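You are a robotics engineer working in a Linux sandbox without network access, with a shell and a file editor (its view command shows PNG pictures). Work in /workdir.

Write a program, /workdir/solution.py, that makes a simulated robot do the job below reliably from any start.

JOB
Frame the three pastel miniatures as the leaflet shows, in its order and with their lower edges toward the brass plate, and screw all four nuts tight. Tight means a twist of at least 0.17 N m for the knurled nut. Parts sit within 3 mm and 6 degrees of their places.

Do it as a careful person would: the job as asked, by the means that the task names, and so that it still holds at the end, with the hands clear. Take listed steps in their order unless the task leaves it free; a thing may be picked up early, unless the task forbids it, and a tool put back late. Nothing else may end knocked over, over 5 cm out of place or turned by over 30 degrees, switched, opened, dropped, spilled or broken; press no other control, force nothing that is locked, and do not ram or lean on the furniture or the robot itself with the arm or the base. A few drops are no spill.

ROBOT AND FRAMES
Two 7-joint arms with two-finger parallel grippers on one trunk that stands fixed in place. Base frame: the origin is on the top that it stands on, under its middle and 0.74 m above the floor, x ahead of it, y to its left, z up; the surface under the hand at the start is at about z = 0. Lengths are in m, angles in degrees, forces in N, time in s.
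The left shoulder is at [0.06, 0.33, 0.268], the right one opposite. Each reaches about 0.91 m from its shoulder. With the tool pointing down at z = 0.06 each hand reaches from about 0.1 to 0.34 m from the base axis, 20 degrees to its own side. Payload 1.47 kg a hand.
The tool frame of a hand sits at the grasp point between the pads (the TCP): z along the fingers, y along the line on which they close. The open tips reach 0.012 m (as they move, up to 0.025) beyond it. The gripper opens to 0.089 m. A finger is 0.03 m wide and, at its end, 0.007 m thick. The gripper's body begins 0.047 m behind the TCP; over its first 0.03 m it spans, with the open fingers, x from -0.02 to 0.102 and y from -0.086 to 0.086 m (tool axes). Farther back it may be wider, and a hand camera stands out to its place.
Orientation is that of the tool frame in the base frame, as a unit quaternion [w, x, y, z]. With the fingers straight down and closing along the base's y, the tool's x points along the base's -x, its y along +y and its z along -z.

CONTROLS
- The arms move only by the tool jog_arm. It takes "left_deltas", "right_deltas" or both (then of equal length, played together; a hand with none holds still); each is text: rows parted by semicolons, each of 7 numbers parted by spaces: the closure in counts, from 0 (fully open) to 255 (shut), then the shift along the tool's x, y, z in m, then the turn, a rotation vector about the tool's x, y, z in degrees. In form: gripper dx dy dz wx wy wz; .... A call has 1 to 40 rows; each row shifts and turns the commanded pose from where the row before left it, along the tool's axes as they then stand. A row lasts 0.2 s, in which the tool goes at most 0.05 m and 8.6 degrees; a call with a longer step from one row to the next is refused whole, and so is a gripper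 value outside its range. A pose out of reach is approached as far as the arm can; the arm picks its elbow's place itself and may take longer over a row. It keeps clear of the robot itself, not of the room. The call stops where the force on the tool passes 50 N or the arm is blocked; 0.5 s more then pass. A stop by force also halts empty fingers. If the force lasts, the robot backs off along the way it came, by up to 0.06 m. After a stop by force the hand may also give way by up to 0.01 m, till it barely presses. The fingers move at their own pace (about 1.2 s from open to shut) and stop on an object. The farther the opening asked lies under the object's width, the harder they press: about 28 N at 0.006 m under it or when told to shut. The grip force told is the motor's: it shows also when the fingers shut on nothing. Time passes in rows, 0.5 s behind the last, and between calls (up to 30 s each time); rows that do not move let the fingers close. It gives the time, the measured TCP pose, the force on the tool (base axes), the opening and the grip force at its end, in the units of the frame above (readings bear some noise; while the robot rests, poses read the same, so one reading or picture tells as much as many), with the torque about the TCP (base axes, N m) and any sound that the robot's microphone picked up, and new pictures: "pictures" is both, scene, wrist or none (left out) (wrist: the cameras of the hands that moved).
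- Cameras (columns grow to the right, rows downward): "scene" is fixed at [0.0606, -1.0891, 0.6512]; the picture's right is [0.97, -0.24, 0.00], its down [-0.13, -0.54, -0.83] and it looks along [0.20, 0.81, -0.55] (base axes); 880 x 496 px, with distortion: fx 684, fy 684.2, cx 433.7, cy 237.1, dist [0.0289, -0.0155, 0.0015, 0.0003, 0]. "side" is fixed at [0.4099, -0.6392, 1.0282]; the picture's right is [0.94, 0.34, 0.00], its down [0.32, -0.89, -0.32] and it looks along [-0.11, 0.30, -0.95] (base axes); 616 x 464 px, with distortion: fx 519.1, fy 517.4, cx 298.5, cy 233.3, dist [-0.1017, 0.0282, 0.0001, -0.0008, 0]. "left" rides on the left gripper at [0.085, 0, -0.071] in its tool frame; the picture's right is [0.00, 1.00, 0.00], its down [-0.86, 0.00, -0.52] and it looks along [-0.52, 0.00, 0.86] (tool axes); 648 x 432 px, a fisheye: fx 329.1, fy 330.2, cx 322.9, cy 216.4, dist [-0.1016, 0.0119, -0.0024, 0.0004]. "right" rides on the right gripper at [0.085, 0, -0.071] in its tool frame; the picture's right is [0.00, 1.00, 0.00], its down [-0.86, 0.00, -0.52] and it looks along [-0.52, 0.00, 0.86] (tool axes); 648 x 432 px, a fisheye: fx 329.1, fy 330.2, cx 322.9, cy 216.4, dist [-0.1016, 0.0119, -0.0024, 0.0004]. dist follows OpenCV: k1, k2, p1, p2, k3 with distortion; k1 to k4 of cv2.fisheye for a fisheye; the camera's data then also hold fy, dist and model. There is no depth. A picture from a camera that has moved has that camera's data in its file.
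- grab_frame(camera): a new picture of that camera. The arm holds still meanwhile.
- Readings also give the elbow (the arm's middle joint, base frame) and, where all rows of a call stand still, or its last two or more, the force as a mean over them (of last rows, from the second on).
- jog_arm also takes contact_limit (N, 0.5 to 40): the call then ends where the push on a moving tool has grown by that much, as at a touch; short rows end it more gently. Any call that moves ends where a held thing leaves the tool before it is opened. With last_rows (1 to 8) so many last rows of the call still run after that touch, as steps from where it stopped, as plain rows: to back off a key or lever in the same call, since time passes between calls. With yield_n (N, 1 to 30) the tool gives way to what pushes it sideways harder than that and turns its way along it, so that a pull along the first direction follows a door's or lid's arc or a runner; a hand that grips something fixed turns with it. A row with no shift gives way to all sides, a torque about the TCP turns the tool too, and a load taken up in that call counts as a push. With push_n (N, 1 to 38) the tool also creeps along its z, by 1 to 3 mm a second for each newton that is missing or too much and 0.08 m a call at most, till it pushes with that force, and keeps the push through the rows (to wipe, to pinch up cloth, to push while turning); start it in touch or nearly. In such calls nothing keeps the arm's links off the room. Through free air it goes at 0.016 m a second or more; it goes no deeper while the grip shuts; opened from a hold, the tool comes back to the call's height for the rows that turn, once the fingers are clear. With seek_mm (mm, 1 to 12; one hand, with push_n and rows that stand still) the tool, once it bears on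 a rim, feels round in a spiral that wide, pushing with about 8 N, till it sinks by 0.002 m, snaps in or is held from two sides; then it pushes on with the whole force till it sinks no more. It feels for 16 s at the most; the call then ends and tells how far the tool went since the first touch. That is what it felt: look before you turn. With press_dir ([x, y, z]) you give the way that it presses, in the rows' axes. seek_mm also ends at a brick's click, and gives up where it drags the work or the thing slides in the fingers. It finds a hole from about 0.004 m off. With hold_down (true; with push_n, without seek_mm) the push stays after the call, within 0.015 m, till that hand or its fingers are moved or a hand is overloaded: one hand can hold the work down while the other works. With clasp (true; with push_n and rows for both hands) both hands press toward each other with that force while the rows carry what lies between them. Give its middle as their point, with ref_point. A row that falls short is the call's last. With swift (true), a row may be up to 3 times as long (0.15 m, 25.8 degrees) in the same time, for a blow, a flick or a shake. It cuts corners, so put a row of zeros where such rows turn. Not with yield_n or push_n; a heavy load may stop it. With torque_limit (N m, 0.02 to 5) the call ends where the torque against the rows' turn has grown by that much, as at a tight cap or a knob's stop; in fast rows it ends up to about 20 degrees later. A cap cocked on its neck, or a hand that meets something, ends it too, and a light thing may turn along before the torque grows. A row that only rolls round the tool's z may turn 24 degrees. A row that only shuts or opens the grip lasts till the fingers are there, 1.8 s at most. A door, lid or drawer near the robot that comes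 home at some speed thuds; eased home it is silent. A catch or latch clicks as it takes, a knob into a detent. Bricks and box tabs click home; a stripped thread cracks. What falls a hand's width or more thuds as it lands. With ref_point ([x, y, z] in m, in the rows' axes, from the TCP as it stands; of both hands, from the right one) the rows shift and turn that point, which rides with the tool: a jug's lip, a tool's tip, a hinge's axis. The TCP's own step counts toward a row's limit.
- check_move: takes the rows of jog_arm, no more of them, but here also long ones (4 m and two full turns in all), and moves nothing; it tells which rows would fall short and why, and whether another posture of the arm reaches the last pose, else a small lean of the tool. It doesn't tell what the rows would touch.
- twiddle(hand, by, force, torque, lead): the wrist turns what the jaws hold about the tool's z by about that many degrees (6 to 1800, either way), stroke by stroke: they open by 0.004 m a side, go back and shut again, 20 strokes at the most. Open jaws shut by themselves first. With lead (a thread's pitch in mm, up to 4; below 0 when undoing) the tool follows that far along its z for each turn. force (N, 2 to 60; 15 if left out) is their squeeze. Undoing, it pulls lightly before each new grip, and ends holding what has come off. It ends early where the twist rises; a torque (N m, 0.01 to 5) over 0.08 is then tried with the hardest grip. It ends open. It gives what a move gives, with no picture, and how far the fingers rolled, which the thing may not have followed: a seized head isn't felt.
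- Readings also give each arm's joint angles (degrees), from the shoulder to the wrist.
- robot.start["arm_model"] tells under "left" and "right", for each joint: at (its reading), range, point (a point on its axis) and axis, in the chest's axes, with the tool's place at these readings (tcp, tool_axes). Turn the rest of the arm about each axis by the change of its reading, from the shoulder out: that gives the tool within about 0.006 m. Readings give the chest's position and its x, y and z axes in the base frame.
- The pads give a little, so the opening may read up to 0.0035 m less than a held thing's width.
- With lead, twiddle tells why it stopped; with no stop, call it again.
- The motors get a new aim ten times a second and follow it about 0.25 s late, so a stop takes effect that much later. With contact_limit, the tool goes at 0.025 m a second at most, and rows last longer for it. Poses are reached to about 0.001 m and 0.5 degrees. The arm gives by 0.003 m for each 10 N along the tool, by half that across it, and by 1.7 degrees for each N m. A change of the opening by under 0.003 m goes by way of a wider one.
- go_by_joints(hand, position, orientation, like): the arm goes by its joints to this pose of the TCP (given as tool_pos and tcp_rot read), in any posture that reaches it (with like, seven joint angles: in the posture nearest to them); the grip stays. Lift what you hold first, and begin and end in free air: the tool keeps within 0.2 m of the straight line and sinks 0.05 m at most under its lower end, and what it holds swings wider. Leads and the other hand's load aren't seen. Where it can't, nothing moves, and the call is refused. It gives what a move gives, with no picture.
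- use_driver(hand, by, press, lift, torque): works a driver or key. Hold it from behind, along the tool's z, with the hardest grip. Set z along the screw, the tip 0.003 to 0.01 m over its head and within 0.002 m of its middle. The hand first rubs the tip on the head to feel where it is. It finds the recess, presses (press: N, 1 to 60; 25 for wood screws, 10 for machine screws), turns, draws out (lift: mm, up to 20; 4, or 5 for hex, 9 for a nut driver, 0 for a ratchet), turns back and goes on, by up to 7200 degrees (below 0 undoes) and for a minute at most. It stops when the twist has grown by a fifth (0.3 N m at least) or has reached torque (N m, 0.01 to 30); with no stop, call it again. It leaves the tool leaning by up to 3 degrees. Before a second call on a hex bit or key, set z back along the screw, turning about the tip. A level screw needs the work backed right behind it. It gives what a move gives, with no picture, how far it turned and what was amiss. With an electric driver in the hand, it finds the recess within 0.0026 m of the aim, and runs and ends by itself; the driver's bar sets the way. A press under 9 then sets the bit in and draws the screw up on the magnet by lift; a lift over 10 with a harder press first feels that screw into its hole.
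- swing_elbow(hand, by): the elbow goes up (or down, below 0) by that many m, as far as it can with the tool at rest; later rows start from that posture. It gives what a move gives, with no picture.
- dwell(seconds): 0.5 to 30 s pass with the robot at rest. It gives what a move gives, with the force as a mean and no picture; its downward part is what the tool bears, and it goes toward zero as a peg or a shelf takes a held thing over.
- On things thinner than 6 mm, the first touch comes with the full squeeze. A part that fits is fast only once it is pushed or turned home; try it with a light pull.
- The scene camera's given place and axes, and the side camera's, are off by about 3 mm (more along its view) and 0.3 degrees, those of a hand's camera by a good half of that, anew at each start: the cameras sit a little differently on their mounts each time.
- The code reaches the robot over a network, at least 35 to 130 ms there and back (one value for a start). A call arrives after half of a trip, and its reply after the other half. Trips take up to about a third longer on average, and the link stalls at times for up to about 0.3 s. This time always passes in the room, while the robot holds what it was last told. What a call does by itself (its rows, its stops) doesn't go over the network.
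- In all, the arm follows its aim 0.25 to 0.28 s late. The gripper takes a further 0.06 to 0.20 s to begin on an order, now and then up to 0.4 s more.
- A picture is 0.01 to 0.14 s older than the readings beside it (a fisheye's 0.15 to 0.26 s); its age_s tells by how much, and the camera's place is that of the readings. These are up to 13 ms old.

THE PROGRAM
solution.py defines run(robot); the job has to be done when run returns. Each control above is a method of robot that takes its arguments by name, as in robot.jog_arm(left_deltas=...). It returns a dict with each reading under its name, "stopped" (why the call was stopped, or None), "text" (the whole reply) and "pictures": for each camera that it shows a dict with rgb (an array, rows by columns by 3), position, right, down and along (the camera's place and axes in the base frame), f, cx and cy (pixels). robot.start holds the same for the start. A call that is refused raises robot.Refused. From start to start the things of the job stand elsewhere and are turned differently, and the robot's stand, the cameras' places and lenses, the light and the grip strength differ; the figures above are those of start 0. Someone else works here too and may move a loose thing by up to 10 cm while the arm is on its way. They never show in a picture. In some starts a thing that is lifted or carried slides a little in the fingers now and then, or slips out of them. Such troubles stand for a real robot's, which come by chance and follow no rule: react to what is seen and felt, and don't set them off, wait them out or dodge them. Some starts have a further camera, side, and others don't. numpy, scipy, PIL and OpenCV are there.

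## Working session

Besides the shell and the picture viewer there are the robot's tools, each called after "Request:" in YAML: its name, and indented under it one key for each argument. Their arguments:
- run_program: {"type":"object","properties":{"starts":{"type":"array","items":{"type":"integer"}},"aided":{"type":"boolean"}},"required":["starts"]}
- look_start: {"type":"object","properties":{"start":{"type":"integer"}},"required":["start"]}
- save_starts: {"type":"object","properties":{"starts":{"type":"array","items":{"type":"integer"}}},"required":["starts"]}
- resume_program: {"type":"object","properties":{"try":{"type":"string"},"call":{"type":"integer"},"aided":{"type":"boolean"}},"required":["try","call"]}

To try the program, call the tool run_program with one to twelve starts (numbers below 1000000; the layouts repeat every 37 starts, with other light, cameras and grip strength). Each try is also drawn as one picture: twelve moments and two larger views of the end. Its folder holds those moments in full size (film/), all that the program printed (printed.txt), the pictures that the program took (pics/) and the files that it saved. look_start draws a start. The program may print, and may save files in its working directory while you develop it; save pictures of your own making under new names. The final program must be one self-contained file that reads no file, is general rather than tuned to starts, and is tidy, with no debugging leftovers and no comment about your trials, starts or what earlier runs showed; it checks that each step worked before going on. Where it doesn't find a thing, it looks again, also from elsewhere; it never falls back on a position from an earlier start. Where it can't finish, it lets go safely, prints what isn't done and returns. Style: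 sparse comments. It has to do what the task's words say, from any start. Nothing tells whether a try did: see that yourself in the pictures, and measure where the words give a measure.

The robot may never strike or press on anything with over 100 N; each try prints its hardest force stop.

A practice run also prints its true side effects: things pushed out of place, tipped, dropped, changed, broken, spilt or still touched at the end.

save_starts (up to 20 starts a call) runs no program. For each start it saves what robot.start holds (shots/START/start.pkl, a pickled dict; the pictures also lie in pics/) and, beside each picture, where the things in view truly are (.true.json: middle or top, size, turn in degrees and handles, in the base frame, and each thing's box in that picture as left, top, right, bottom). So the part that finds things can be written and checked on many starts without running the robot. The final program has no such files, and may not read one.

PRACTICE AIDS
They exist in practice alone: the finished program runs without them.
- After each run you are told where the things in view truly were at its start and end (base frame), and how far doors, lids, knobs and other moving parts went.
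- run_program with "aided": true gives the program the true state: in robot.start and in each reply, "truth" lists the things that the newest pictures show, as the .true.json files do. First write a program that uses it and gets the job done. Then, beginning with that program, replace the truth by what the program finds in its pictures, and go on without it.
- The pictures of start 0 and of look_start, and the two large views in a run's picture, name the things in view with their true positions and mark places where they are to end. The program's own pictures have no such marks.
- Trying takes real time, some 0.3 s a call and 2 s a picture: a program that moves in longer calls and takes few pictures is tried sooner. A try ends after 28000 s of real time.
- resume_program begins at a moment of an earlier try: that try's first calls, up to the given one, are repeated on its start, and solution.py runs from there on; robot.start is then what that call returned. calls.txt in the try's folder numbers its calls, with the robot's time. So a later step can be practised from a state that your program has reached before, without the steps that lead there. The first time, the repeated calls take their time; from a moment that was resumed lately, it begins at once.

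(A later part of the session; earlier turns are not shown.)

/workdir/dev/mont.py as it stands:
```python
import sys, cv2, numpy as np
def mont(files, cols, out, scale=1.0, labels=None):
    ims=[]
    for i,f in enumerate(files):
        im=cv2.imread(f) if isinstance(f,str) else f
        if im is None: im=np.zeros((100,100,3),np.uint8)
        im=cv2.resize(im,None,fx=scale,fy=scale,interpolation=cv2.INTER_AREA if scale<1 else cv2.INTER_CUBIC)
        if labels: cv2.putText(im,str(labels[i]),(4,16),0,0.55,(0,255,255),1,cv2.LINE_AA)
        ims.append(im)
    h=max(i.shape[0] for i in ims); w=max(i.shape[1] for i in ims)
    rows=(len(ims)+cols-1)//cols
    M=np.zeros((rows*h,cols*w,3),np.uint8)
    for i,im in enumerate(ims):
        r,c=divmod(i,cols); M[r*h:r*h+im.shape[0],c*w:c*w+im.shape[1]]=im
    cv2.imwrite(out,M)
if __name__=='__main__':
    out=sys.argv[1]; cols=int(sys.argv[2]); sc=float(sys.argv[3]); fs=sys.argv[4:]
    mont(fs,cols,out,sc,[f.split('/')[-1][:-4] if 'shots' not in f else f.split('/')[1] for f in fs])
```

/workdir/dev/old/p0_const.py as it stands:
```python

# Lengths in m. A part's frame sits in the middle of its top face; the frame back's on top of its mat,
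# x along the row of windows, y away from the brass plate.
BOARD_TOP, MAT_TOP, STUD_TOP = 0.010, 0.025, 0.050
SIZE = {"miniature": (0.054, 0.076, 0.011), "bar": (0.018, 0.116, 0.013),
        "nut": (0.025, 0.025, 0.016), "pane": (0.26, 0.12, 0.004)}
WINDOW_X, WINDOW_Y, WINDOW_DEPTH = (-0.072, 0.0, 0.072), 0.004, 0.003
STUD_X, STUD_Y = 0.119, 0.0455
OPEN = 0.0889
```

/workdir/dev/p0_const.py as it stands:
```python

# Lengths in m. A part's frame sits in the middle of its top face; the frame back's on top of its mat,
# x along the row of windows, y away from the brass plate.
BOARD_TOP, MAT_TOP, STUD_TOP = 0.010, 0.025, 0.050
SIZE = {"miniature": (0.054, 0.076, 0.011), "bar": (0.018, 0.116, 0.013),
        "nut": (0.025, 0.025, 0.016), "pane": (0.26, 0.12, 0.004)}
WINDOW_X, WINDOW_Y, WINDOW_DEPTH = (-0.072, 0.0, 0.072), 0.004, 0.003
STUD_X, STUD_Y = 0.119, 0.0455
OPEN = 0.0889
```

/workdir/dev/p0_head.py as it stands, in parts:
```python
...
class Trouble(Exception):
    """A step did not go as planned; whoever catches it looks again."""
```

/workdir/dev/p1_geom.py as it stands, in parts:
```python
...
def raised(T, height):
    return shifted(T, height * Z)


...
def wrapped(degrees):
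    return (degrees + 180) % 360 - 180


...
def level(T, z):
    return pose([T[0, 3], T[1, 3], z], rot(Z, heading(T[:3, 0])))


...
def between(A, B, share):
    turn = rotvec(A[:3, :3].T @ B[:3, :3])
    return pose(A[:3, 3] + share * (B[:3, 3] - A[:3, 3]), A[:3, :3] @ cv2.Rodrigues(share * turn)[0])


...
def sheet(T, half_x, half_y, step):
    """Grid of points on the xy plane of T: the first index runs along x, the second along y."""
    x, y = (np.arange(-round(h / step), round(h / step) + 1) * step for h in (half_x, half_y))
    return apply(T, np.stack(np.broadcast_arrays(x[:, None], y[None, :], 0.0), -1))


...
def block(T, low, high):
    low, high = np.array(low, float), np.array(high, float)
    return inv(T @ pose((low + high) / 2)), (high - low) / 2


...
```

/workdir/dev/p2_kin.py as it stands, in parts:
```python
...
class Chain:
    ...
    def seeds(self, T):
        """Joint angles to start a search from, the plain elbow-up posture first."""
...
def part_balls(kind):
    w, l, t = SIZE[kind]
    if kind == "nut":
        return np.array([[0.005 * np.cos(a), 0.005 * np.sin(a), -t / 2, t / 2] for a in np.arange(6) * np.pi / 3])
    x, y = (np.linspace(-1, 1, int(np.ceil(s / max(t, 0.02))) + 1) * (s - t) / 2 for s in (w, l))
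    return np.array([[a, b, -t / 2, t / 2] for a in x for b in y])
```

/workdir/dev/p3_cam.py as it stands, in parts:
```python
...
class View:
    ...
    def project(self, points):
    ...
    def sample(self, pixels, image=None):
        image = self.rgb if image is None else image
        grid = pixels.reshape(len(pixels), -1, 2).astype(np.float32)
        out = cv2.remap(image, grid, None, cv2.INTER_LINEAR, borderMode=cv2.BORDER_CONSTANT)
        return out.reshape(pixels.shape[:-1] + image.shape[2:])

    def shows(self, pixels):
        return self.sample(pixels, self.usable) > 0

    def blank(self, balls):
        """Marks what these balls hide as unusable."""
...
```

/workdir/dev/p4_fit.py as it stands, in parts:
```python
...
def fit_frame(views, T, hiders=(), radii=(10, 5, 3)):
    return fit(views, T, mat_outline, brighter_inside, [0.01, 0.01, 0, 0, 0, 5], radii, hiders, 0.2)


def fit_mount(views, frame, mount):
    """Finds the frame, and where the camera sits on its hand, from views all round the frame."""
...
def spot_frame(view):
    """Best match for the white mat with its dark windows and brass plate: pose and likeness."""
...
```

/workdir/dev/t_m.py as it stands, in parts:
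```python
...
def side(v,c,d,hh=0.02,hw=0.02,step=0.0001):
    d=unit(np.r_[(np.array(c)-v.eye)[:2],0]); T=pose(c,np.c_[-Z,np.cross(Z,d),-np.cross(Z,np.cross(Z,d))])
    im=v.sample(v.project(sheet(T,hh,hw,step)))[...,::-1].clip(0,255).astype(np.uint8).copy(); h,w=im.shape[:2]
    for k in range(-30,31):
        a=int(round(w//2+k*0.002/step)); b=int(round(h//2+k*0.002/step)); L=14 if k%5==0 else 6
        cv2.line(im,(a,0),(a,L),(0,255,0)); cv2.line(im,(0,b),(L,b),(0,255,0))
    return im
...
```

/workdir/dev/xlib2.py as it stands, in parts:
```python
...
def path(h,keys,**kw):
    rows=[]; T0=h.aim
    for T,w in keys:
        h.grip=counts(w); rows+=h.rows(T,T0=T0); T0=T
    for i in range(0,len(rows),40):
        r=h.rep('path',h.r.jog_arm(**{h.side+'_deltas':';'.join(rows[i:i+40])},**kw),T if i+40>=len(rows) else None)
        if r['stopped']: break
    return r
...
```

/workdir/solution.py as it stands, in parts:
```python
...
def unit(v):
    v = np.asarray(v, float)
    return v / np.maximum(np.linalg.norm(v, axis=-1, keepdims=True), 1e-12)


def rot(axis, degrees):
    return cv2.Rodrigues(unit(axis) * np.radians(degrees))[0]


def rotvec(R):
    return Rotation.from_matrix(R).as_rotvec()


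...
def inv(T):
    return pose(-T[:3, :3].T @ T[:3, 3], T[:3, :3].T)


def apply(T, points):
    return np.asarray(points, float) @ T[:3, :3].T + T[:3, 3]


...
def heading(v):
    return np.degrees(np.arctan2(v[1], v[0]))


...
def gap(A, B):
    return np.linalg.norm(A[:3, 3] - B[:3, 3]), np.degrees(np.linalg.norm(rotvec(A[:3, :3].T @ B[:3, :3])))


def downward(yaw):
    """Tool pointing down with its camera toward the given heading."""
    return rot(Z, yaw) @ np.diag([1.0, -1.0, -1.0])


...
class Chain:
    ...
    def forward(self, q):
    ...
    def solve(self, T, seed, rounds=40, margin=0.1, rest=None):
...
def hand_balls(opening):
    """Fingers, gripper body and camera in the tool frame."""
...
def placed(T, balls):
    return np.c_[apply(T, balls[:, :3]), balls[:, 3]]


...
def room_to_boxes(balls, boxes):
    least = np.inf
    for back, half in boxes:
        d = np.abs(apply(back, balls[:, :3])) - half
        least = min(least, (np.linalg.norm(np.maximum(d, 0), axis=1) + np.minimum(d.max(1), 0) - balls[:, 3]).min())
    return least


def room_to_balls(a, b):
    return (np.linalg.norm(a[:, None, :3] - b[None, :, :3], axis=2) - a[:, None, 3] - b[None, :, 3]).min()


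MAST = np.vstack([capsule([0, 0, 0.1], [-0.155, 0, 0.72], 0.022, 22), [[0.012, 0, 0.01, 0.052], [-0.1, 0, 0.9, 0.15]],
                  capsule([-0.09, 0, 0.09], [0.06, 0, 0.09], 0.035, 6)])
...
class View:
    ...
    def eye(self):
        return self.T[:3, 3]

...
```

```bash
cd /workdir/dev; 
cat > p6_hand.py <<'E'


# ---------------------------------------------------------------- one arm and its hand

class Hand:
    def __init__(self, robot, side, readings):
        self.robot, self.side, self.readings = robot, side, readings
        self.chain = Chain(robot.start["arm_model"][side],
                           pose(readings["chest position"], np.array(readings["chest axes"]).T))
        self.mount, self.aim, self.asked = MOUNT, self.pose, OPEN
        self.load = self.hold = None
        self.parked = self.calibrated = False

    def read(self, name):
        return self.readings[f"{self.side}_{name}"]

    @property
    def pose(self):
        w, x, y, z = self.read("tcp_rot")
        return pose(self.read("tool_pos"), Rotation.from_quat([x, y, z, w]).as_matrix())

    @property
    def joints(self):
        return np.radians(self.read("joint angles"))

    @property
    def holds(self):
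        return self.read("gripper_force") > 5 and self.read("opening") > self.asked + 0.0015

    def shape(self):
        """The hand and its load in the tool frame."""
        balls = hand_balls(self.read("opening"))
        return np.vstack([balls, placed(self.hold, part_balls(self.load.kind))]) if self.load else balls

    def balls(self):
        return np.vstack([self.chain.balls(self.joints)[1], placed(self.pose, self.shape())])

    def call(self, control, **arguments):
        try:
            reply = getattr(self.robot, control)(**arguments)
        except self.robot.Refused as refusal:
            raise Trouble(f"{control} was refused: {refusal}")
        self.readings.update(reply)
        if self.load and not self.holds:
            name, self.load, self.aim = self.load.name, None, self.pose
            raise Trouble(f"the {name} slipped out of the fingers")
        return reply

    def arrive(self, goal, reply):
        distance, angle = gap(goal, self.pose)
        if reply["stopped"] or distance > 0.005 or angle > 3:
            self.aim = self.pose
            raise Trouble(reply["stopped"] or f"the {self.side} hand fell short")
        self.aim = goal

    def rows(self, start, goal, opening, step):
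        distance, angle = gap(start, goal)
        n = int(max(1, np.ceil(distance / step), np.ceil(angle / min(8, 600 * step))))
        closure = int(np.clip(round((OPEN - opening) / 0.0003496), 0, 255))
        poses = [between(start, goal, i / n) for i in range(n + 1)]
        steps = [inv(a) @ b for a, b in zip(poses, poses[1:])]
        return [f"{closure} " + " ".join(f"{v:.6f}" for v in np.r_[s[:3, 3], np.degrees(rotvec(s[:3, :3]))])
                for s in steps]

    def follow(self, path, step=0.02):
        """Goes through pairs of tool pose and opening."""
        rows, start, self.parked = [], self.aim, False
        for goal, opening in path:
            rows += self.rows(start, goal, opening, step)
            start, self.asked = goal, opening
        for i in range(0, len(rows), 40):
            reply = self.call("jog_arm", **{f"{self.side}_deltas": "; ".join(rows[i:i + 40])})
            if reply["stopped"]:
                break
        self.arrive(start, reply)

    def move(self, *poses, step=0.02):
        self.follow([(T, self.asked) for T in poses], step)

    def feel(self, goal, force, step=0.002):
        """Goes toward the goal until something pushes back; tells how far short of it that was."""
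        way, self.parked = goal[:3, 3] - self.aim[:3, 3], False
        rows = self.rows(self.aim, goal, self.asked, max(step, np.linalg.norm(way) / 39))[:40]
        reply = self.call("jog_arm", contact_limit=force, **{f"{self.side}_deltas": "; ".join(rows)})
        if not reply["stopped"]:
            self.arrive(goal, reply)
            return 0.0
        short = float(np.clip((goal[:3, 3] - self.pose[:3, 3]) @ unit(way), 1e-6, np.linalg.norm(way)))
        self.aim = between(goal, self.aim, short / np.linalg.norm(way))
        return short

    def open(self, opening, rows=1):
        if opening > self.asked:
            self.load = None
        self.follow([(self.aim, min(opening, OPEN))] * rows)

    def swing(self, q, goal):
        x, y, z, w = Rotation.from_matrix(goal[:3, :3]).as_quat().tolist()
        self.parked = False
        self.arrive(goal, self.call("go_by_joints", hand=self.side, position=goal[:3, 3].tolist(),
                                    orientation=[w, x, y, z], like=np.degrees(q).tolist()))

    def look(self):
        self.call("dwell", seconds=0.5)
        view = View(self.robot.grab_frame(camera=self.side)["pictures"][self.side], self.pose @ self.mount)
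        view.tool = self.pose
        view.blank(placed(self.pose, hand_balls(self.read("opening"))))
        return view


class Space:
    """What one arm has to keep clear of, and how it gets about in between."""

    def __init__(self, hand, other, boxes):
        self.chain, self.boxes = hand.chain, boxes
        self.balls = np.vstack([MAST, other.balls()])
        self.foot = hand.chain.balls(hand.joints)[1][:7]

    def tool_room(self, T, shape):
        balls = placed(T, shape)
        return min(room_to_boxes(balls, self.boxes), room_to_balls(balls, np.vstack([self.balls, self.foot])) - 0.01)

    def arm_room(self, q, shape, margin):
        T, links = self.chain.balls(q)
        hand = placed(T, shape)
        return min(room_to_boxes(links[7:], self.boxes) - 0.015, room_to_boxes(hand, self.boxes) - margin,
                   room_to_balls(np.vstack([links[9:], hand]), self.balls) - 0.012,
                   room_to_balls(np.vstack([links[22:], hand]), links[:13]) - 0.012)

    def postures(self, poses, shape, margin=0.01):
        """Joint angles for the first pose from which the others follow by small moves."""
        if self.tool_room(poses[0], shape) < margin:
            return
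        for seed in self.chain.seeds(poses[0]):
            first = q = self.chain.solve(poses[0], seed)
            if q is None or self.arm_room(q, shape, margin) < 0:
                continue
            for T in poses[1:]:
                q, before = self.chain.solve(T, q), q
                if q is None or np.abs(q - before).max() > 0.8 or self.arm_room(q, shape, -1) < 0:
                    break
            else:
                yield first

    def reaches(self, poses, shape):
        return next(self.postures(poses, shape), None) is not None

    def route(self, start, end, shape):
        """Joint angles to go through, each leg a straight and nearly level run of the joints."""
        slack = min(0, self.arm_room(start, shape, 0.008) - 0.002)

        def clear(a, b):
            n = int(np.abs(b - a).max() / 0.05) + 2
            return all(self.arm_room(a + (b - a) * s, shape, 0.008) >= slack
                       for s in sorted(np.arange(1, n) / n, key=lambda s: abs(s - 0.5)))

        def lifted(q, height):
            above = self.chain.solve(raised(self.chain.forward(q)[0], height), q)
            return q if above is None else above

        random = np.random.default_rng(0)
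        ways = itertools.chain(
            [[]], ([lifted(start, h), lifted(end, h)] for h in (0.04, 0.1, 0.18)),
            ([lifted(start, 0.06), np.clip((start + end) / 2 + random.normal(0, 0.2 + 0.005 * i, 7), self.chain.low,
                                           self.chain.high), lifted(end, 0.06)] for i in range(120)))
        for way in ways:
            stops = [start, *way, end]
            if all(clear(a, b) for a, b in zip(stops, stops[1:])):
                return [q for a, b in zip(stops, stops[1:]) for q in self.legs(a, b)]
        return None

    def legs(self, a, b):
        ends = [self.chain.forward(q)[0][:3, 3] for q in (a, b)]
        middle = self.chain.forward((a + b) / 2)[0][:3, 3]
        if (np.linalg.norm(middle - np.mean(ends, 0)) > 0.1 or middle[2] < min(ends[0][2], ends[1][2]) - 0.02):
            return self.legs(a, (a + b) / 2) + self.legs((a + b) / 2, b)
        return [b] if np.abs(b - a).max() > 1e-6 else []
E
cat > p7_bench.py <<'E'


# ---------------------------------------------------------------- the bench: what is where

class Part:
    def __init__(self, kind, name, T=None):
        self.kind, self.name, self.T = kind, name, T
        self.seat = None

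    def box(self):
        return box(self.T, SIZE[self.kind])


class Bench:
    GAZE = unit([-0.26, 0, 0.966])

    def __init__(self, robot):
        self.robot = robot
        readings = dict(robot.start)
        self.left, self.right = self.hands = [Hand(robot, side, readings) for side in ("left", "right")]
        self.frame = self.board = None
        self.parts = []

    def other(self, hand):
        return self.right if hand is self.left else self.left

    def fixtures(self):
        """The table and, once the board is known, what stands round it: rests, leaflet, wall, peg rail, shelf."""
        boxes = [block(np.eye(4), [-2, -2, -1], [2, 2, 0])]
        if self.board is not None:
            B, (x, y) = self.board, PANE_STAND
            boxes += [block(B, [*BOARD_MIDDLE - BOARD_HALF, -0.1], [*BOARD_MIDDLE + BOARD_HALF, BOARD_TOP]),
                      *(box(B @ pose([x, y + side, REST_TOP]), (0.07, 0.01, 0.03)) for side in (-0.072, 0.072)),
                      block(B @ pose([0, 0.11, 0], rot(X, -35.8)), [-0.28, 0, -0.1], [0.28, 0.3, 0.345]),
                      block(B, [-2, 0.32, 0], [2, 1, 2]), block(B, [-0.53, 0.23, 0.38], [0.13, 1, 0.52]),
                      block(B, [-2, 0.07, 0.7], [2, 1, 2])]
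        return boxes

    def frame_boxes(self):
        if self.frame is None:
            return []
        return [box(self.frame, SIZE["frame"])] + [
            box(self.frame @ pose([*stud, STUD_TOP - MAT_TOP]), (0.006, 0.006, STUD_TOP - MAT_TOP)) for stud in STUDS]

    def part_boxes(self, but=None):
        return [p.box() for p in self.parts if p.T is not None and p is not but]

    def space(self, hand, but=None):
        return Space(hand, self.other(hand), self.fixtures() + self.frame_boxes() + self.part_boxes(but))

    def go(self, hand, *poses):
        """Takes the hand to the first pose, in a posture that also serves the others."""
        space, shape = self.space(hand), hand.shape()
        trouble = Trouble(f"the {hand.side} hand has no way there")
        for q in itertools.islice(space.postures(poses, shape), 4):
            route = space.route(hand.joints, q, shape)
            if route is None:
                continue
            load = hand.load
            try:
                for stop in route[:-1]:
                    hand.swing(stop, hand.chain.forward(stop)[0])
                return hand.swing(q, poses[0])
            except Trouble as failure:
                trouble = failure
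                if hand.load is not load:
                    break
        raise trouble

    def park(self, hand):
        """Puts the hand aside, as far from the frame as there is room."""
        if hand.parked:
            return
        spots = [pose(hand.chain.shoulder * [1, 1, 0] + rot(Z, a) @ [0.36, 0, 0.28], downward(a))
                 for a in range(-120, 121, 10)]
        spots = [T for T in spots if abs(apply(inv(self.board), T[:3, 3])[0]) < 0.85]
        space = self.space(hand)
        for T in sorted(spots, key=lambda T: -np.linalg.norm(T[:3, 3] - apply(self.board, [0.05, -0.1, 0]))):
            if space.tool_room(T, hand.shape()) > 0.08:
                try:
                    self.go(hand, T)
                except Trouble:
                    continue
                hand.parked = True
                return
        raise Trouble(f"the {hand.side} hand has no place to wait")

    def look(self, hand):
        view = hand.look()
        view.blank(np.vstack([MAST, self.other(hand).balls(), hand.balls()[:26]]))
        return view

    def gazes(self, hand, target, distance, yaws, leans=(0, 12, -12, 25, -25)):
        """Tool poses from which the camera has the target in the free half of its picture."""
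        outward = (target - hand.chain.shoulder) * [1, 1, 0]
        for lean, yaw in itertools.product(leans, yaws):
            R = rot(np.cross(outward, Z), lean) @ downward(yaw)
            yield pose(target - R @ (hand.mount[:3, 3] + distance * self.GAZE), R)

    def look_at(self, hand, target, distance, yaws=None):
        if yaws is None:
            now, outward = heading(hand.aim[:3, 0]), heading(target - hand.chain.shoulder)
            yaws = sorted(outward + np.arange(-135, 136, 45), key=lambda yaw: abs(wrapped(yaw - now)))
        for T in self.gazes(hand, target, distance, yaws):
            if self.space(hand).tool_room(T, hand.shape()) > 0.025:
                try:
                    self.go(hand, T)
                except Trouble:
                    continue
                return self.look(hand)
        return None

    def by_reach(self, point):
        return sorted(self.hands, key=lambda hand: abs(np.linalg.norm((point - hand.chain.shoulder)[:2]) - 0.42))

    def find_frame(self):
        start = self.robot.start["pictures"]
        views = [View(start[name]) for name in sorted(start, key=lambda name: name not in ("left", "right"))]
        for view in views:
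            view.blank(np.vstack([hand.balls() for hand in self.hands]))
        for view in views:
            likeness, T = spot_frame(view)
            if likeness > 0.6:
                T, support = fit_frame([view], T, radii=(6, 3))
                if support > 0.8:
                    self.frame, self.board = T, level(T, 0)
                    return
        raise Trouble("the frame is not in sight")

    def calibrate(self, hand):
        self.park(self.other(hand))
        outward, views = heading(self.frame[:3, 3] - hand.chain.shoulder), []
        for turn, x, distance in ((-140, 0.05, 0.19), (-70, -0.05, 0.24), (0, 0, 0.17), (70, 0.05, 0.24),
                                  (140, -0.05, 0.19)):
            yaws = outward + turn * np.array([1, 0.8, 0.6])
            views.append(self.look_at(hand, apply(self.frame, [x, 0, 0]), distance, yaws))
        views = [view for view in views if view]
        frame, mount, support = fit_mount(views, self.frame, hand.mount)
        if len(views) < 3 or support < 0.75:
            raise Trouble("the frame could not be measured")
        self.frame, hand.mount, hand.calibrated = frame, mount, True
        return views
E
cat > dbg.py <<'E'


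# ================================================================ development harness (not in the final file)
import pickle as _pk, time as _time, sys as _sys, traceback as _tb, builtins as _b
np.set_printoptions(precision=4, suppress=True, linewidth=220)
_log = open('log.txt', 'w'); _LOG = []; _TRUTH = {}; _T0 = _time.time(); _BENCH = []
def say(*a):
    _log.write(' '.join(str(x) for x in a) + '\n'); _log.flush()
def print(*a):
    say('PRINT', *a); _b.print(*a)
def _where(n=4):
    return '<'.join(f.name for f in _tb.extract_stack()[::-1][2:2+n] if not f.name.startswith('_'))
_call0 = Hand.call
def _call(self, control, **kw):
    try:
        r = _call0(self, control, **kw)
    except Trouble as e:
        say('   !!', self.side[0], control, str(e)[:200], _where(), 'o', self.read('opening'), self.pose[:3, 3]); raise
    if control != 'dwell':
        extra = {k: v for k, v in r.items() if not k.startswith(('left_', 'right_', 'chest', 'text', 'time', 'truth', 'pictures', 'stopped'))}
        st = r['stopped'] or ''
        say('   ', self.side[0], control[:3], '%.0f' % r['time'], self.pose[:3, 3], 'o%.4f' % self.read('opening'), 'F', self.read('ft_force'),
            np.round(np.degrees(self.joints)).astype(int) if control[:2] == 'go' else '', 'TOUCH' if 'changed by as much' in st else st[:150], extra or '', _where())
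    return r
Hand.call = _call
_look0 = Hand.look
def _look(self):
    got = {}
    robot = self.robot
    class Tap:
        Refused = robot.Refused
        def __getattr__(s, n): return getattr(robot, n)
        def grab_frame(s, **kw):
            got['r'] = robot.grab_frame(**kw); return got['r']
    self.robot = Tap()
    try: v = _look0(self)
    finally: self.robot = robot
    p = dict(got['r']['pictures'][self.side]); p['rgb'] = cv2.imencode('.png', np.ascontiguousarray(p['rgb']))[1]
    tr = got['r'].get('truth'); tr = tr.get('things') if isinstance(tr, dict) else tr
    if tr: _TRUTH['now'] = tr
    b = _BENCH[0] if _BENCH else None
    v.n = len(_LOG)
    rec = dict(n=len(_LOG), tag=_where(6), side=self.side, T=self.pose, mount=self.mount, opening=self.read('opening'), pic=p, truth=tr, time=self.readings['time'],
               load=self.load and self.load.name, hold=self.hold, frame=b and b.frame, board=b and b.board,
               parts=b and [(q.kind, q.name, q.T, q.seat is not None) for q in b.parts],
               robot=b and np.vstack([MAST, b.other(self).balls(), self.balls()[:26]]))
    _LOG.append(rec['n'])
    with open('log.pkl', 'ab') as f: _pk.dump(rec, f)
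    say('    view', rec['n'], self.side[0], rec['tag'])
    return v
Hand.look = _look
_init0 = Bench.__init__
def _init(self, robot):
    _init0(self, robot); _BENCH[:] = [self]
Bench.__init__ = _init
E
cat > e6.py <<'E'
def run(robot):
    b = Bench(robot); b.find_frame(); say('frame', b.frame[:3,3], heading(b.frame[:3,0]))
    b.parts.append(Part('pane','pane',b.board@pose([*PANE_STAND,0.042],rot(Z,90))))
    hands = b.by_reach(b.frame[:3,3])[::-1]
    spots = [apply(b.board,[x,y,0]) for x,y in ((-0.3,-0.05),(-0.27,-0.28),(0,-0.25),(0.27,-0.28),(0.3,-0.02))]
    for h in hands:
        try:
            b.calibrate(h)
        except Trouble as e: say('TROUBLE', e)
        E=inv(MOUNT)@h.mount; say('frame', b.frame[:3,3], heading(b.frame[:3,0]), 'mount', E[:3,3]*1000, np.degrees(rotvec(E[:3,:3])))
        b.board=level(b.frame,0)
        for p in spots:
            if b.by_reach(p)[0] is h: say('spot', p, b.look_at(h,p,0.33) is not None)
    say('done', _time.time()-_T0)
E
cat > mk.sh <<'E'
cd /workdir/dev; cat p[0-9]_*.py dbg.py "$@" > ../solution.py; cd ..; python3 -m py_compile solution.py
E
mv p0_const.py old/p0_const_.py; rm -f xlib*.py e[2-5].py; sh mk.sh e6.py; ls
```

```text
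ba0.pkl
base0.py
dbg.py
e6.py
mk.sh
mont.py
old
p0_head.py
p1_geom.py
p2_kin.py
p3_cam.py
p4_fit.py
p6_hand.py
p7_bench.py
rectfn.py
t_ba.py
t_ba2.py
t_clr.py
t_kin.py
t_m.py
t_mast.py
t_pane.py
t_rect.py
truth.pkl
```

Request:
run_program:
  starts: [11,27]
  aided: true

```text
start 11: the program ran to its end; ended at 82 s after 51 calls; force stops 0; side effects: none; picture: runs/008_start11/film.png
truly, at the start (base frame, m): sunset miniature middle [0.295, -0.221, 0.016], turned 101.0 degrees; birch miniature middle [0.38, 0.523, 0.016], turned -137.0 degrees; moonlight miniature middle [0.385, 0.332, 0.016], turned 69.0 degrees; spacer bar middle [0.409, -0.035, 0.017], turned 103.0 degrees; spacer bar middle [0.25, -0.113, 0.017], turned 2.0 degrees; acrylic pane middle [0.373, 0.425, 0.04], turned 0.0 degrees; knurled nut middle [0.292, -0.013, 0.018], turned 167.0 degrees; knurled nut middle [0.181, -0.125, 0.008], turned -83.0 degrees; knurled nut middle [0.209, -0.017, 0.012], turned 90.0 degrees; knurled nut middle [0.198, 0.113, 0.008], turned 118.0 degrees; frame back middle [0.428, 0.15, 0.03], turned -90.0 degrees; framing work board middle [0.373, 0.15, 0.019], turned -90.0 degrees; leaflet middle [0.641, 0.155, 0.133], turned -90.0 degrees
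truly, at the end (base frame, m): sunset miniature middle [0.295, -0.221, 0.016], turned 101.0 degrees; birch miniature middle [0.38, 0.523, 0.016], turned -137.0 degrees; moonlight miniature middle [0.385, 0.332, 0.016], turned 69.0 degrees; spacer bar middle [0.409, -0.035, 0.017], turned 103.0 degrees; spacer bar middle [0.25, -0.113, 0.017], turned 2.0 degrees; acrylic pane middle [0.373, 0.425, 0.04], turned 0.0 degrees; knurled nut middle [0.292, -0.013, 0.018], turned 167.0 degrees; knurled nut middle [0.181, -0.125, 0.008], turned -83.0 degrees; knurled nut middle [0.209, -0.017, 0.012], turned 90.0 degrees; knurled nut middle [0.198, 0.113, 0.008], turned 118.0 degrees; framing work board middle [0.373, 0.15, 0.019], turned -90.0 degrees

start 27: the program ran to its end; ended at 65 s after 49 calls; force stops 0; side effects: none; picture: runs/008_start27/film.png
truly, at the start (base frame, m): sunset miniature middle [0.609, -0.583, 0.015], turned -114.0 degrees; birch miniature middle [0.391, -0.267, 0.016], turned -45.0 degrees; moonlight miniature middle [0.413, -0.549, 0.006], turned 49.0 degrees; spacer bar middle [0.745, -0.523, 0.017], turned 46.0 degrees; spacer bar middle [0.59, -0.43, 0.017], turned 78.0 degrees; acrylic pane middle [0.317, -0.072, 0.04], turned 45.0 degrees; knurled nut middle [0.747, -0.344, 0.018], turned -125.0 degrees; knurled nut middle [0.431, -0.416, 0.012], turned -146.0 degrees; knurled nut middle [0.309, -0.3, 0.012], turned -46.0 degrees; knurled nut middle [0.459, -0.476, 0.008], turned 64.0 degrees; leaflet middle [0.688, -0.064, 0.133], turned -46.0 degrees; frame back middle [0.55, -0.228, 0.03], turned -45.0 degrees; framing work board middle [0.511, -0.267, 0.019], turned -45.0 degrees
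truly, at the end (base frame, m): sunset miniature middle [0.609, -0.583, 0.015], turned -114.0 degrees; birch miniature middle [0.391, -0.267, 0.016], turned -45.0 degrees; moonlight miniature middle [0.413, -0.549, 0.006], turned 49.0 degrees; spacer bar middle [0.745, -0.523, 0.017], turned 46.0 degrees; spacer bar middle [0.59, -0.43, 0.017], turned 78.0 degrees; acrylic pane middle [0.317, -0.072, 0.04], turned 45.0 degrees; knurled nut middle [0.747, -0.344, 0.018], turned -125.0 degrees; knurled nut middle [0.431, -0.416, 0.012], turned -146.0 degrees; knurled nut middle [0.309, -0.3, 0.012], turned -46.0 degrees; knurled nut middle [0.459, -0.476, 0.008], turned 64.0 degrees; frame back middle [0.55, -0.228, 0.03], turned -45.0 degrees; framing work board middle [0.511, -0.267, 0.019], turned -45.0 degrees; leaflet middle [0.688, -0.064, 0.133], turned -46.0 degrees
```

```bash
cd /workdir; cut -c1-170 runs/008_start11/log.txt; grep -v "^  " runs/008_start27/log.txt;  grep '!!' runs/008_start27/log.txt
cat > dev/lib.py <<'E'
import pickle,sys,os,glob,time,json
sys.path.insert(0,'/workdir/dev')
from mont import mont
exec(''.join(open(f).read() for f in sorted(glob.glob('/workdir/dev/p[0-9]_*.py'))))
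np.set_printoptions(precision=3,suppress=True,linewidth=200)
def records(run):
    out=[]
    with open(glob.glob(f'/workdir/runs/{run}/log.pkl')[0],'rb') as f:
        while True:
            try: out.append(pickle.load(f))
            except EOFError: return out
def mkview(r,mount=None):
    p=dict(r['pic']); p['rgb']=cv2.imdecode(p['rgb'],1)
    v=View(p,r['T']@(r['mount'] if mount is None else mount)); v.tool=r['T']; v.n=r['n']
    v.blank(placed(r['T'],hand_balls(r['opening'])))
    if r.get('robot') is not None: v.blank(r['robot'])
    return v
def bgr(im): return np.clip(im,0,255).astype(np.uint8)[...,::-1].copy()
def show(run,idx,cols=3,scale=1,out='/workdir/v/a.png',mask=False):
    R=records(run); ims=[]
    for i in idx:
        v=mkview(R[i]); im=v.rgb.copy()
        if mask: im[v.usable==0]+=(60,0,0)
        ims.append(bgr(im))
    mont(ims,cols,out,scale,list(idx))
E
python3 -c "
exec(open('dev/lib.py').read()); show('008_start11',range(15),4,0.7,mask=True)"
```

```text
frame [0.4259 0.1467 0.025 ] -90.00571310716214
    l go_ 6 [0.3024 0.6145 0.2735] o0.0888 F [-0.3, 0.0, 0.9] [-41 -20  -8 129  -2  71 -77]   swing<go<park<calibrate
    l go_ 9 [-0.1201  0.6411  0.2798] o0.0888 F [0.4, 0.3, 0.1] [-116  -23   -3  131   -1   72    1]   swing<go<park<calibrate
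    r go_ 15 [0.4242 0.1326 0.138 ] o0.0887 F [0.6, -0.2, -0.6] [ 53  28  -1  95   0  58 139]   swing<go<look_at<calibrate
    view 0 r look<look_at<calibrate<run<<module>
    r go_ 18 [0.4037 0.204  0.186 ] o0.0887 F [-0.3, 0.6, -0.4] [57 35  1 75  0 70 75]   swing<go<look_at<calibrate
    view 1 r look<look_at<calibrate<run<<module>
    r go_ 22 [0.4013 0.1145 0.1182] o0.0887 F [0.1, -0.4, 0.9] [ 53  24   0 104   0  52   0]   swing<go<look_at<calibrate
    view 2 r look<look_at<calibrate<run<<module>
    r go_ 26 [0.4384 0.0774 0.1857] o0.0887 F [-0.4, 0.4, -0.3] [ 45  18   2 100  -1  61 -75]   swing<go<look_at<calibrate
    view 3 r look<look_at<calibrate<run<<module>
    r go_ 29 [0.4605 0.2045 0.1371] o0.0887 F [0.2, 0.2, -0.1] [  52   45    3   66   -2   68 -138]   swing<go<look_at<calibrate
    view 4 r look<look_at<calibrate<run<<module>
frame [0.428  0.1501 0.025 ] -90.06471827263782 mount [ 1.2414  1.1221 -2.0209] [-0.162   0.0245  0.0802]
    r go_ 33 [0.1632 0.0955 0.2398] o0.0887 F [-0.3, 0.2, -0.1] [  74  -15    2  134    1   49 -136]   swing<go<look_at<run
    view 5 r look<look_at<run<<module>
spot [0.1759 0.1467 0.    ] True
    r go_ 40 [ 0.4065 -0.1546  0.245 ] o0.0887 F [-0.8, 0.4, -0.7] [ 24 -16   2 131   1  65 134]   swing<go<look_at<run
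    view 6 r look<look_at<run<<module>
spot [ 0.4058 -0.1533  0.    ] True
    r go_ 44 [ 0.3184 -0.6013  0.2627] o0.0887 F [0.4, -0.3, 0.4] [-47 -20   0 131   0  69  67]   swing<go<park<calibrate
    r go_ 47 [-0.12   -0.6419  0.2799] o0.0887 F [0.2, 0.0, -0.2] [-116  -23   -3  131   -2   72    1]   swing<go<park<calibrate
    l go_ 50 [0.3523 0.6277 0.2146] o0.0888 F [0.3, -0.7, -0.4] [-43  -9  -2 129  -1  60 -68]   swing<go<look_at<calibrate
    l go_ 52 [0.4619 0.108  0.1372] o0.0888 F [0.4, -0.8, 0.9] [  24    5    5  127   -1   48 -136]   swing<go<look_at<calibrate
    view 7 l look<look_at<calibrate<run<<module>
    l go_ 55 [0.4301 0.2232 0.1856] o0.0888 F [-0.4, 0.5, -0.1] [ 15 -13   1 138   0  55 -80]   swing<go<look_at<calibrate
    view 8 l look<look_at<calibrate<run<<module>
    l go_ 59 [0.3909 0.1678 0.1178] o0.0888 F [0.3, -0.4, -0.1] [ 21 -10   6 147   1  42  -1]   swing<go<look_at<calibrate
    view 9 l look<look_at<calibrate<run<<module>
    l go_ 62 [0.4119 0.0841 0.1857] o0.0888 F [-0.6, 0.9, -0.1] [ 33  -5   2 130   0  55  79]   swing<go<look_at<calibrate
    view 10 l look<look_at<calibrate<run<<module>
    l go_ 66 [0.4425 0.1682 0.1374] o0.0888 F [-0.2, 0.2, 0.4] [ 24  -3  -1 136   0  47 137]   swing<go<look_at<calibrate
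    view 11 l look<look_at<calibrate<run<<module>
frame [0.4278 0.1501 0.025 ] -90.1419927328145 mount [ 1.3391 -1.3157 -0.6106] [-0.0037  0.04   -0.011 ]
    l go_ 70 [0.3752 0.4452 0.2476] o0.0888 F [0.0, -0.4, -0.3] [-20 -27   0 140   0  68  90]   swing<go<look_at<run
    view 12 l look<look_at<run<<module>
spot [0.3759 0.4467 0.    ] True
    l go_ 74 [0.1444 0.4173 0.2481] o0.0888 F [-0.3, 0.5, 0.3] [-45 -81  -1 162  -1  99   0]   swing<go<look_at<run
    view 13 l look<look_at<run<<module>
spot [0.1459 0.4168 0.    ] True
    l go_ 78 [0.3184 0.2524 0.3064] o0.0888 F [-0.9, -0.2, 0.4] [ 17 -42   0 139   0  82  45]   swing<go<look_at<run
    l go_ 80 [ 0.1435 -0.122   0.2474] o0.0888 F [1.1, 0.9, -0.5] [ 76  -2   4 116   0  66  90]   swing<go<look_at<run
    view 14 l look<look_at<run<<module>
spot [ 0.1458 -0.1232  0.    ] True
done 79.6309962272644
frame [ 0.5509 -0.2263  0.025 ] -44.924039868319646
frame [ 0.5501 -0.2276  0.025 ] -44.823878813516984 mount [0.0953 0.6376 1.067 ] [-0.0351  0.0708 -0.2878]
spot [ 0.3032 -0.0499  0.    ] True
spot [ 0.162  -0.2339  0.    ] True
frame [ 0.55   -0.2277  0.025 ] -44.99655145175507 mount [ 0.4302 -1.5486  2.8526] [-0.068  -0.034   0.1168]
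spot [ 0.3743 -0.4033  0.    ] True
spot [ 0.5443 -0.6152  0.    ] True
spot [ 0.7492 -0.4523  0.    ] True
done 72.77350115776062
```

View /workdir/v/a.png

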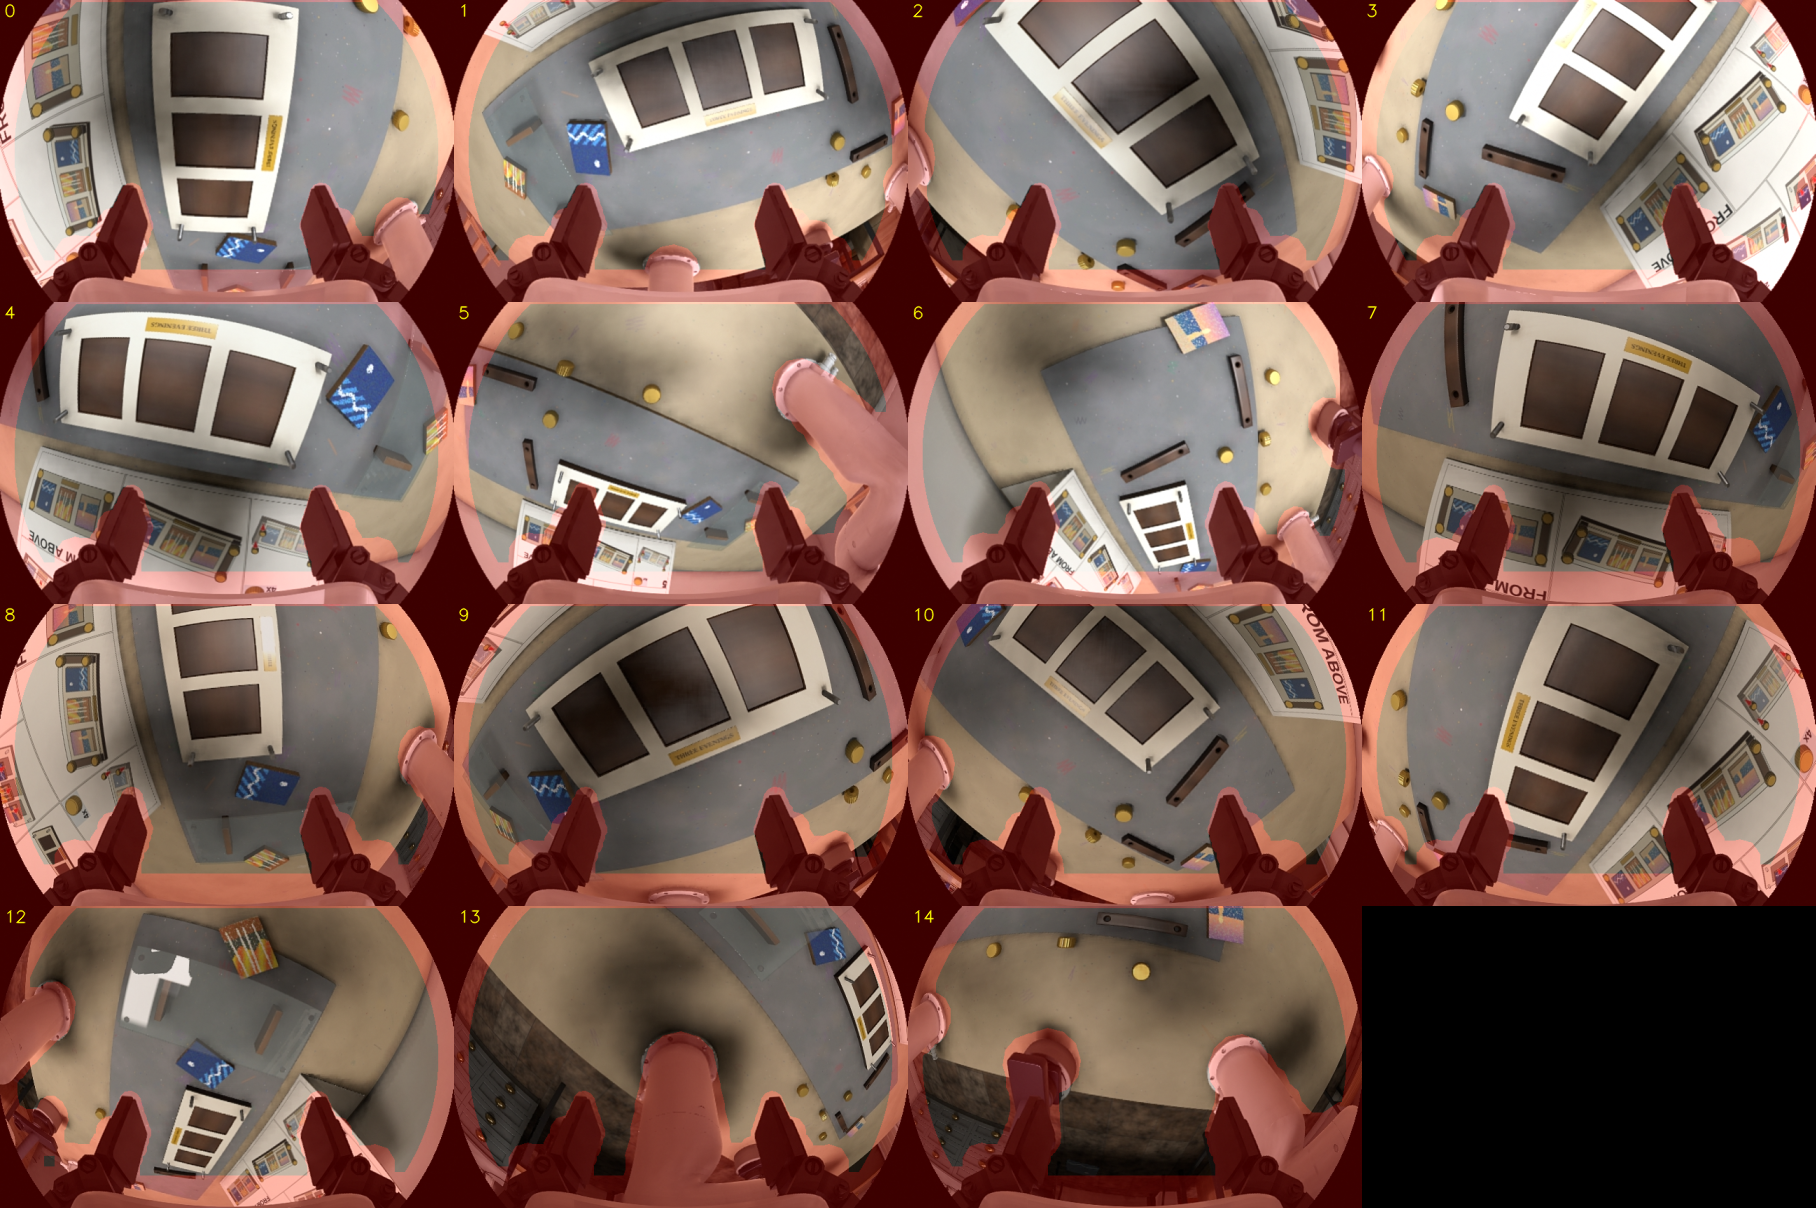

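```bash
cd /workdir; cat > /tmp/a.py <<'E'
exec(open('dev/lib.py').read())
TR=pickle.load(open('dev/truth.pkl','rb'))
acc={n:[] for n in ORDER}; tab=[]; bar=[]; nut=[]
def chroma(rgb):
    L=np.log(rgb+6); return np.stack([L[...,0]-L[...,1],(L[...,0]+L[...,1])/2-L[...,2],L.mean(-1)],-1)
for s in range(40):
    d=pickle.load(open(f'shots/{s}/start.pkl','rb')); th=TR[s%37]
    t=[t for t in th if 'back' in t['name']][0]; B=pose([*t['centre'][:2],0],rot(Z,t['yaw']))
    for c in ('left','right'):
        w,x,y,z=d[c+'_tcp_rot']; T=pose(d[c+'_tool_pos'],Rotation.from_quat([x,y,z,w]).as_matrix())
        v=View(d['pictures'][c],T@MOUNT); v.blank(placed(T,hand_balls(0.089)))
        px=v.project(sheet(B@pose([0.1,-0.055,0.01]),0.27,0.14,0.005)); ok=v.shows(px)
        if ok.sum()<500: continue
        ref=np.median(chroma(v.sample(px))[ok],0)
        px=v.project(sheet(B@pose([0,-0.3,0.0]),0.5,0.08,0.005)); ok=v.shows(px)
        if ok.sum()>500: tab.append(np.r_[ref,np.median(chroma(v.sample(px))[ok],0)-ref])
        for t in th:
            n=t['name'].split()[0]
            if t['tilt']>2: continue
            P=pose(np.array(t['centre'])+[0,0,t['size'][2]/2],rot(Z,t['yaw']))
            if np.linalg.norm((P[:3,3]-v.eye)[:2])>0.7*v.eye[2]: continue
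            if n in ORDER:
                px=v.project(sheet(P,0.033,0.044,0.001))
                if v.shows(px).all(): acc[n].append(chroma(v.sample(px))-ref)
            elif n=='spacer':
                px=v.project(sheet(P,0.005,0.035,0.001))
                if v.shows(px).all(): bar.append(np.median(chroma(v.sample(px))-ref,(0,1)))
            elif n=='knurled':
                px=v.project(sheet(P,0.006,0.006,0.001))
                if v.shows(px).all(): nut.append(np.median(chroma(v.sample(px))-ref,(0,1)))
for nm,a in (('board|table',tab),('bar',bar),('nut',nut)):
    print(nm,len(a)); print(np.percentile(a,[0,10,50,90,100],axis=0))
ims=[]
for n in ORDER:
    m=np.median(acc[n],0); print(n,len(acc[n]))
    a,y,l=m[...,0],m[...,1],m[...,2]+np.log(110)
    # invert
    g=l-a/3+(y-a/2)/3; r=g+a; b=(r+g)/2-y
    ims.append(bgr(np.exp(np.stack([r,g,b],-1)).transpose(1,0,2)[::-1]-6))
    core=np.array(acc[n])[:,8:-8,6:-7].mean(1)
    bands=core.reshape(len(core),19,4,3).mean(2)[:,::-1]
    print(np.c_[np.median(bands,0),bands.std(0)].T.round(2))
mont(ims,3,'v/a.png',4)
E
python3 /tmp/a.py
```

```text
board|table 36
[[-0.045 -0.07   4.728  0.03   0.184 -0.117]
 [-0.03  -0.033  4.875  0.087  0.206 -0.053]
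 [ 0.006  0.009  5.044  0.094  0.22   0.018]
 [ 0.034  0.053  5.135  0.099  0.226  0.27 ]
 [ 0.088  0.079  5.223  0.101  0.244  0.317]]
bar 31
[[ 0.069  0.069 -0.972]
 [ 0.189  0.224 -0.839]
 [ 0.231  0.273 -0.575]
 [ 0.263  0.338 -0.363]
 [ 0.286  0.364  0.133]]
nut 65
[[-0.04  -0.04  -0.251]
 [-0.006  0.325 -0.09 ]
 [ 0.156  0.717  0.269]
 [ 0.191  0.779  0.58 ]
 [ 0.209  0.81   0.739]]
sunset 12
[[ 0.19  0.23  0.24  0.25  0.26  0.27  0.25  0.23  0.2   0.07 -0.15 -0.17 -0.17 -0.18 -0.11  0.04  0.1   0.11  0.1 ]
 [-0.09 -0.06  0.    0.07  0.12  0.17  0.24  0.29  0.3   0.06 -0.25 -0.23 -0.21 -0.2  -0.08  0.13  0.23  0.24  0.23]
 [ 0.17  0.29  0.3   0.31  0.31  0.32  0.33  0.34  0.32  0.16 -0.04 -0.    0.01  0.02  0.09  0.23  0.31  0.3   0.21]
 [ 0.04  0.01  0.01  0.01  0.01  0.02  0.03  0.04  0.07  0.1   0.03  0.01  0.01  0.04  0.07  0.05  0.01  0.01  0.03]
 [ 0.02  0.03  0.03  0.03  0.03  0.04  0.04  0.04  0.11  0.15  0.03  0.02  0.01  0.05  0.09  0.07  0.02  0.03  0.07]
 [ 0.09  0.07  0.07  0.07  0.08  0.08  0.09  0.09  0.11  0.14  0.11  0.11  0.12  0.14  0.16  0.15  0.14  0.14  0.17]]
birch 13
[[ 0.19  0.2   0.18  0.18  0.2   0.21  0.21  0.19  0.15  0.09  0.05 -0.01 -0.    0.13  0.26  0.28  0.32  0.39  0.3 ]
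 [ 0.53  0.59  0.57  0.61  0.63  0.62  0.61  0.57  0.44  0.32  0.22  0.1   0.11  0.24  0.39  0.42  0.48  0.57  0.45]
 [ 0.13  0.17  0.18  0.18  0.18  0.18  0.16  0.16  0.1   0.07  0.02 -0.06 -0.08 -0.03  0.01 -0.   -0.05 -0.16 -0.18]
 [ 0.04  0.05  0.05  0.04  0.05  0.05  0.05  0.04  0.04  0.03  0.03  0.01  0.01  0.06  0.04  0.02  0.03  0.02  0.06]
 [ 0.1   0.08  0.08  0.06  0.06  0.06  0.06  0.06  0.06  0.05  0.05  0.03  0.01  0.06  0.05  0.03  0.04  0.03  0.1 ]
 [ 0.17  0.09  0.1   0.1   0.1   0.11  0.11  0.11  0.11  0.11  0.12  0.11  0.12  0.12  0.11  0.11  0.1   0.11  0.09]]
moonlight 7
[[-0.17 -0.24 -0.25 -0.23 -0.21 -0.22 -0.24 -0.24 -0.25 -0.26 -0.24 -0.31 -0.38 -0.31 -0.21 -0.22 -0.34 -0.4  -0.31]
 [-0.46 -0.55 -0.58 -0.54 -0.5  -0.51 -0.55 -0.58 -0.59 -0.58 -0.59 -0.6  -0.57 -0.45 -0.31 -0.33 -0.51 -0.59 -0.45]
 [-0.4  -0.45 -0.45 -0.43 -0.35 -0.38 -0.47 -0.49 -0.5  -0.51 -0.52 -0.43 -0.3  -0.1   0.04  0.02 -0.22 -0.3  -0.28]
 [ 0.05  0.01  0.01  0.01  0.01  0.01  0.01  0.01  0.01  0.01  0.01  0.03  0.02  0.05  0.03  0.02  0.04  0.01  0.07]
 [ 0.12  0.02  0.02  0.03  0.02  0.02  0.02  0.02  0.02  0.02  0.02  0.02  0.02  0.07  0.04  0.03  0.05  0.02  0.1 ]
 [ 0.13  0.11  0.11  0.11  0.1   0.09  0.1   0.1   0.1   0.1   0.1   0.12  0.1   0.12  0.08  0.08  0.09  0.1   0.11]]
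```

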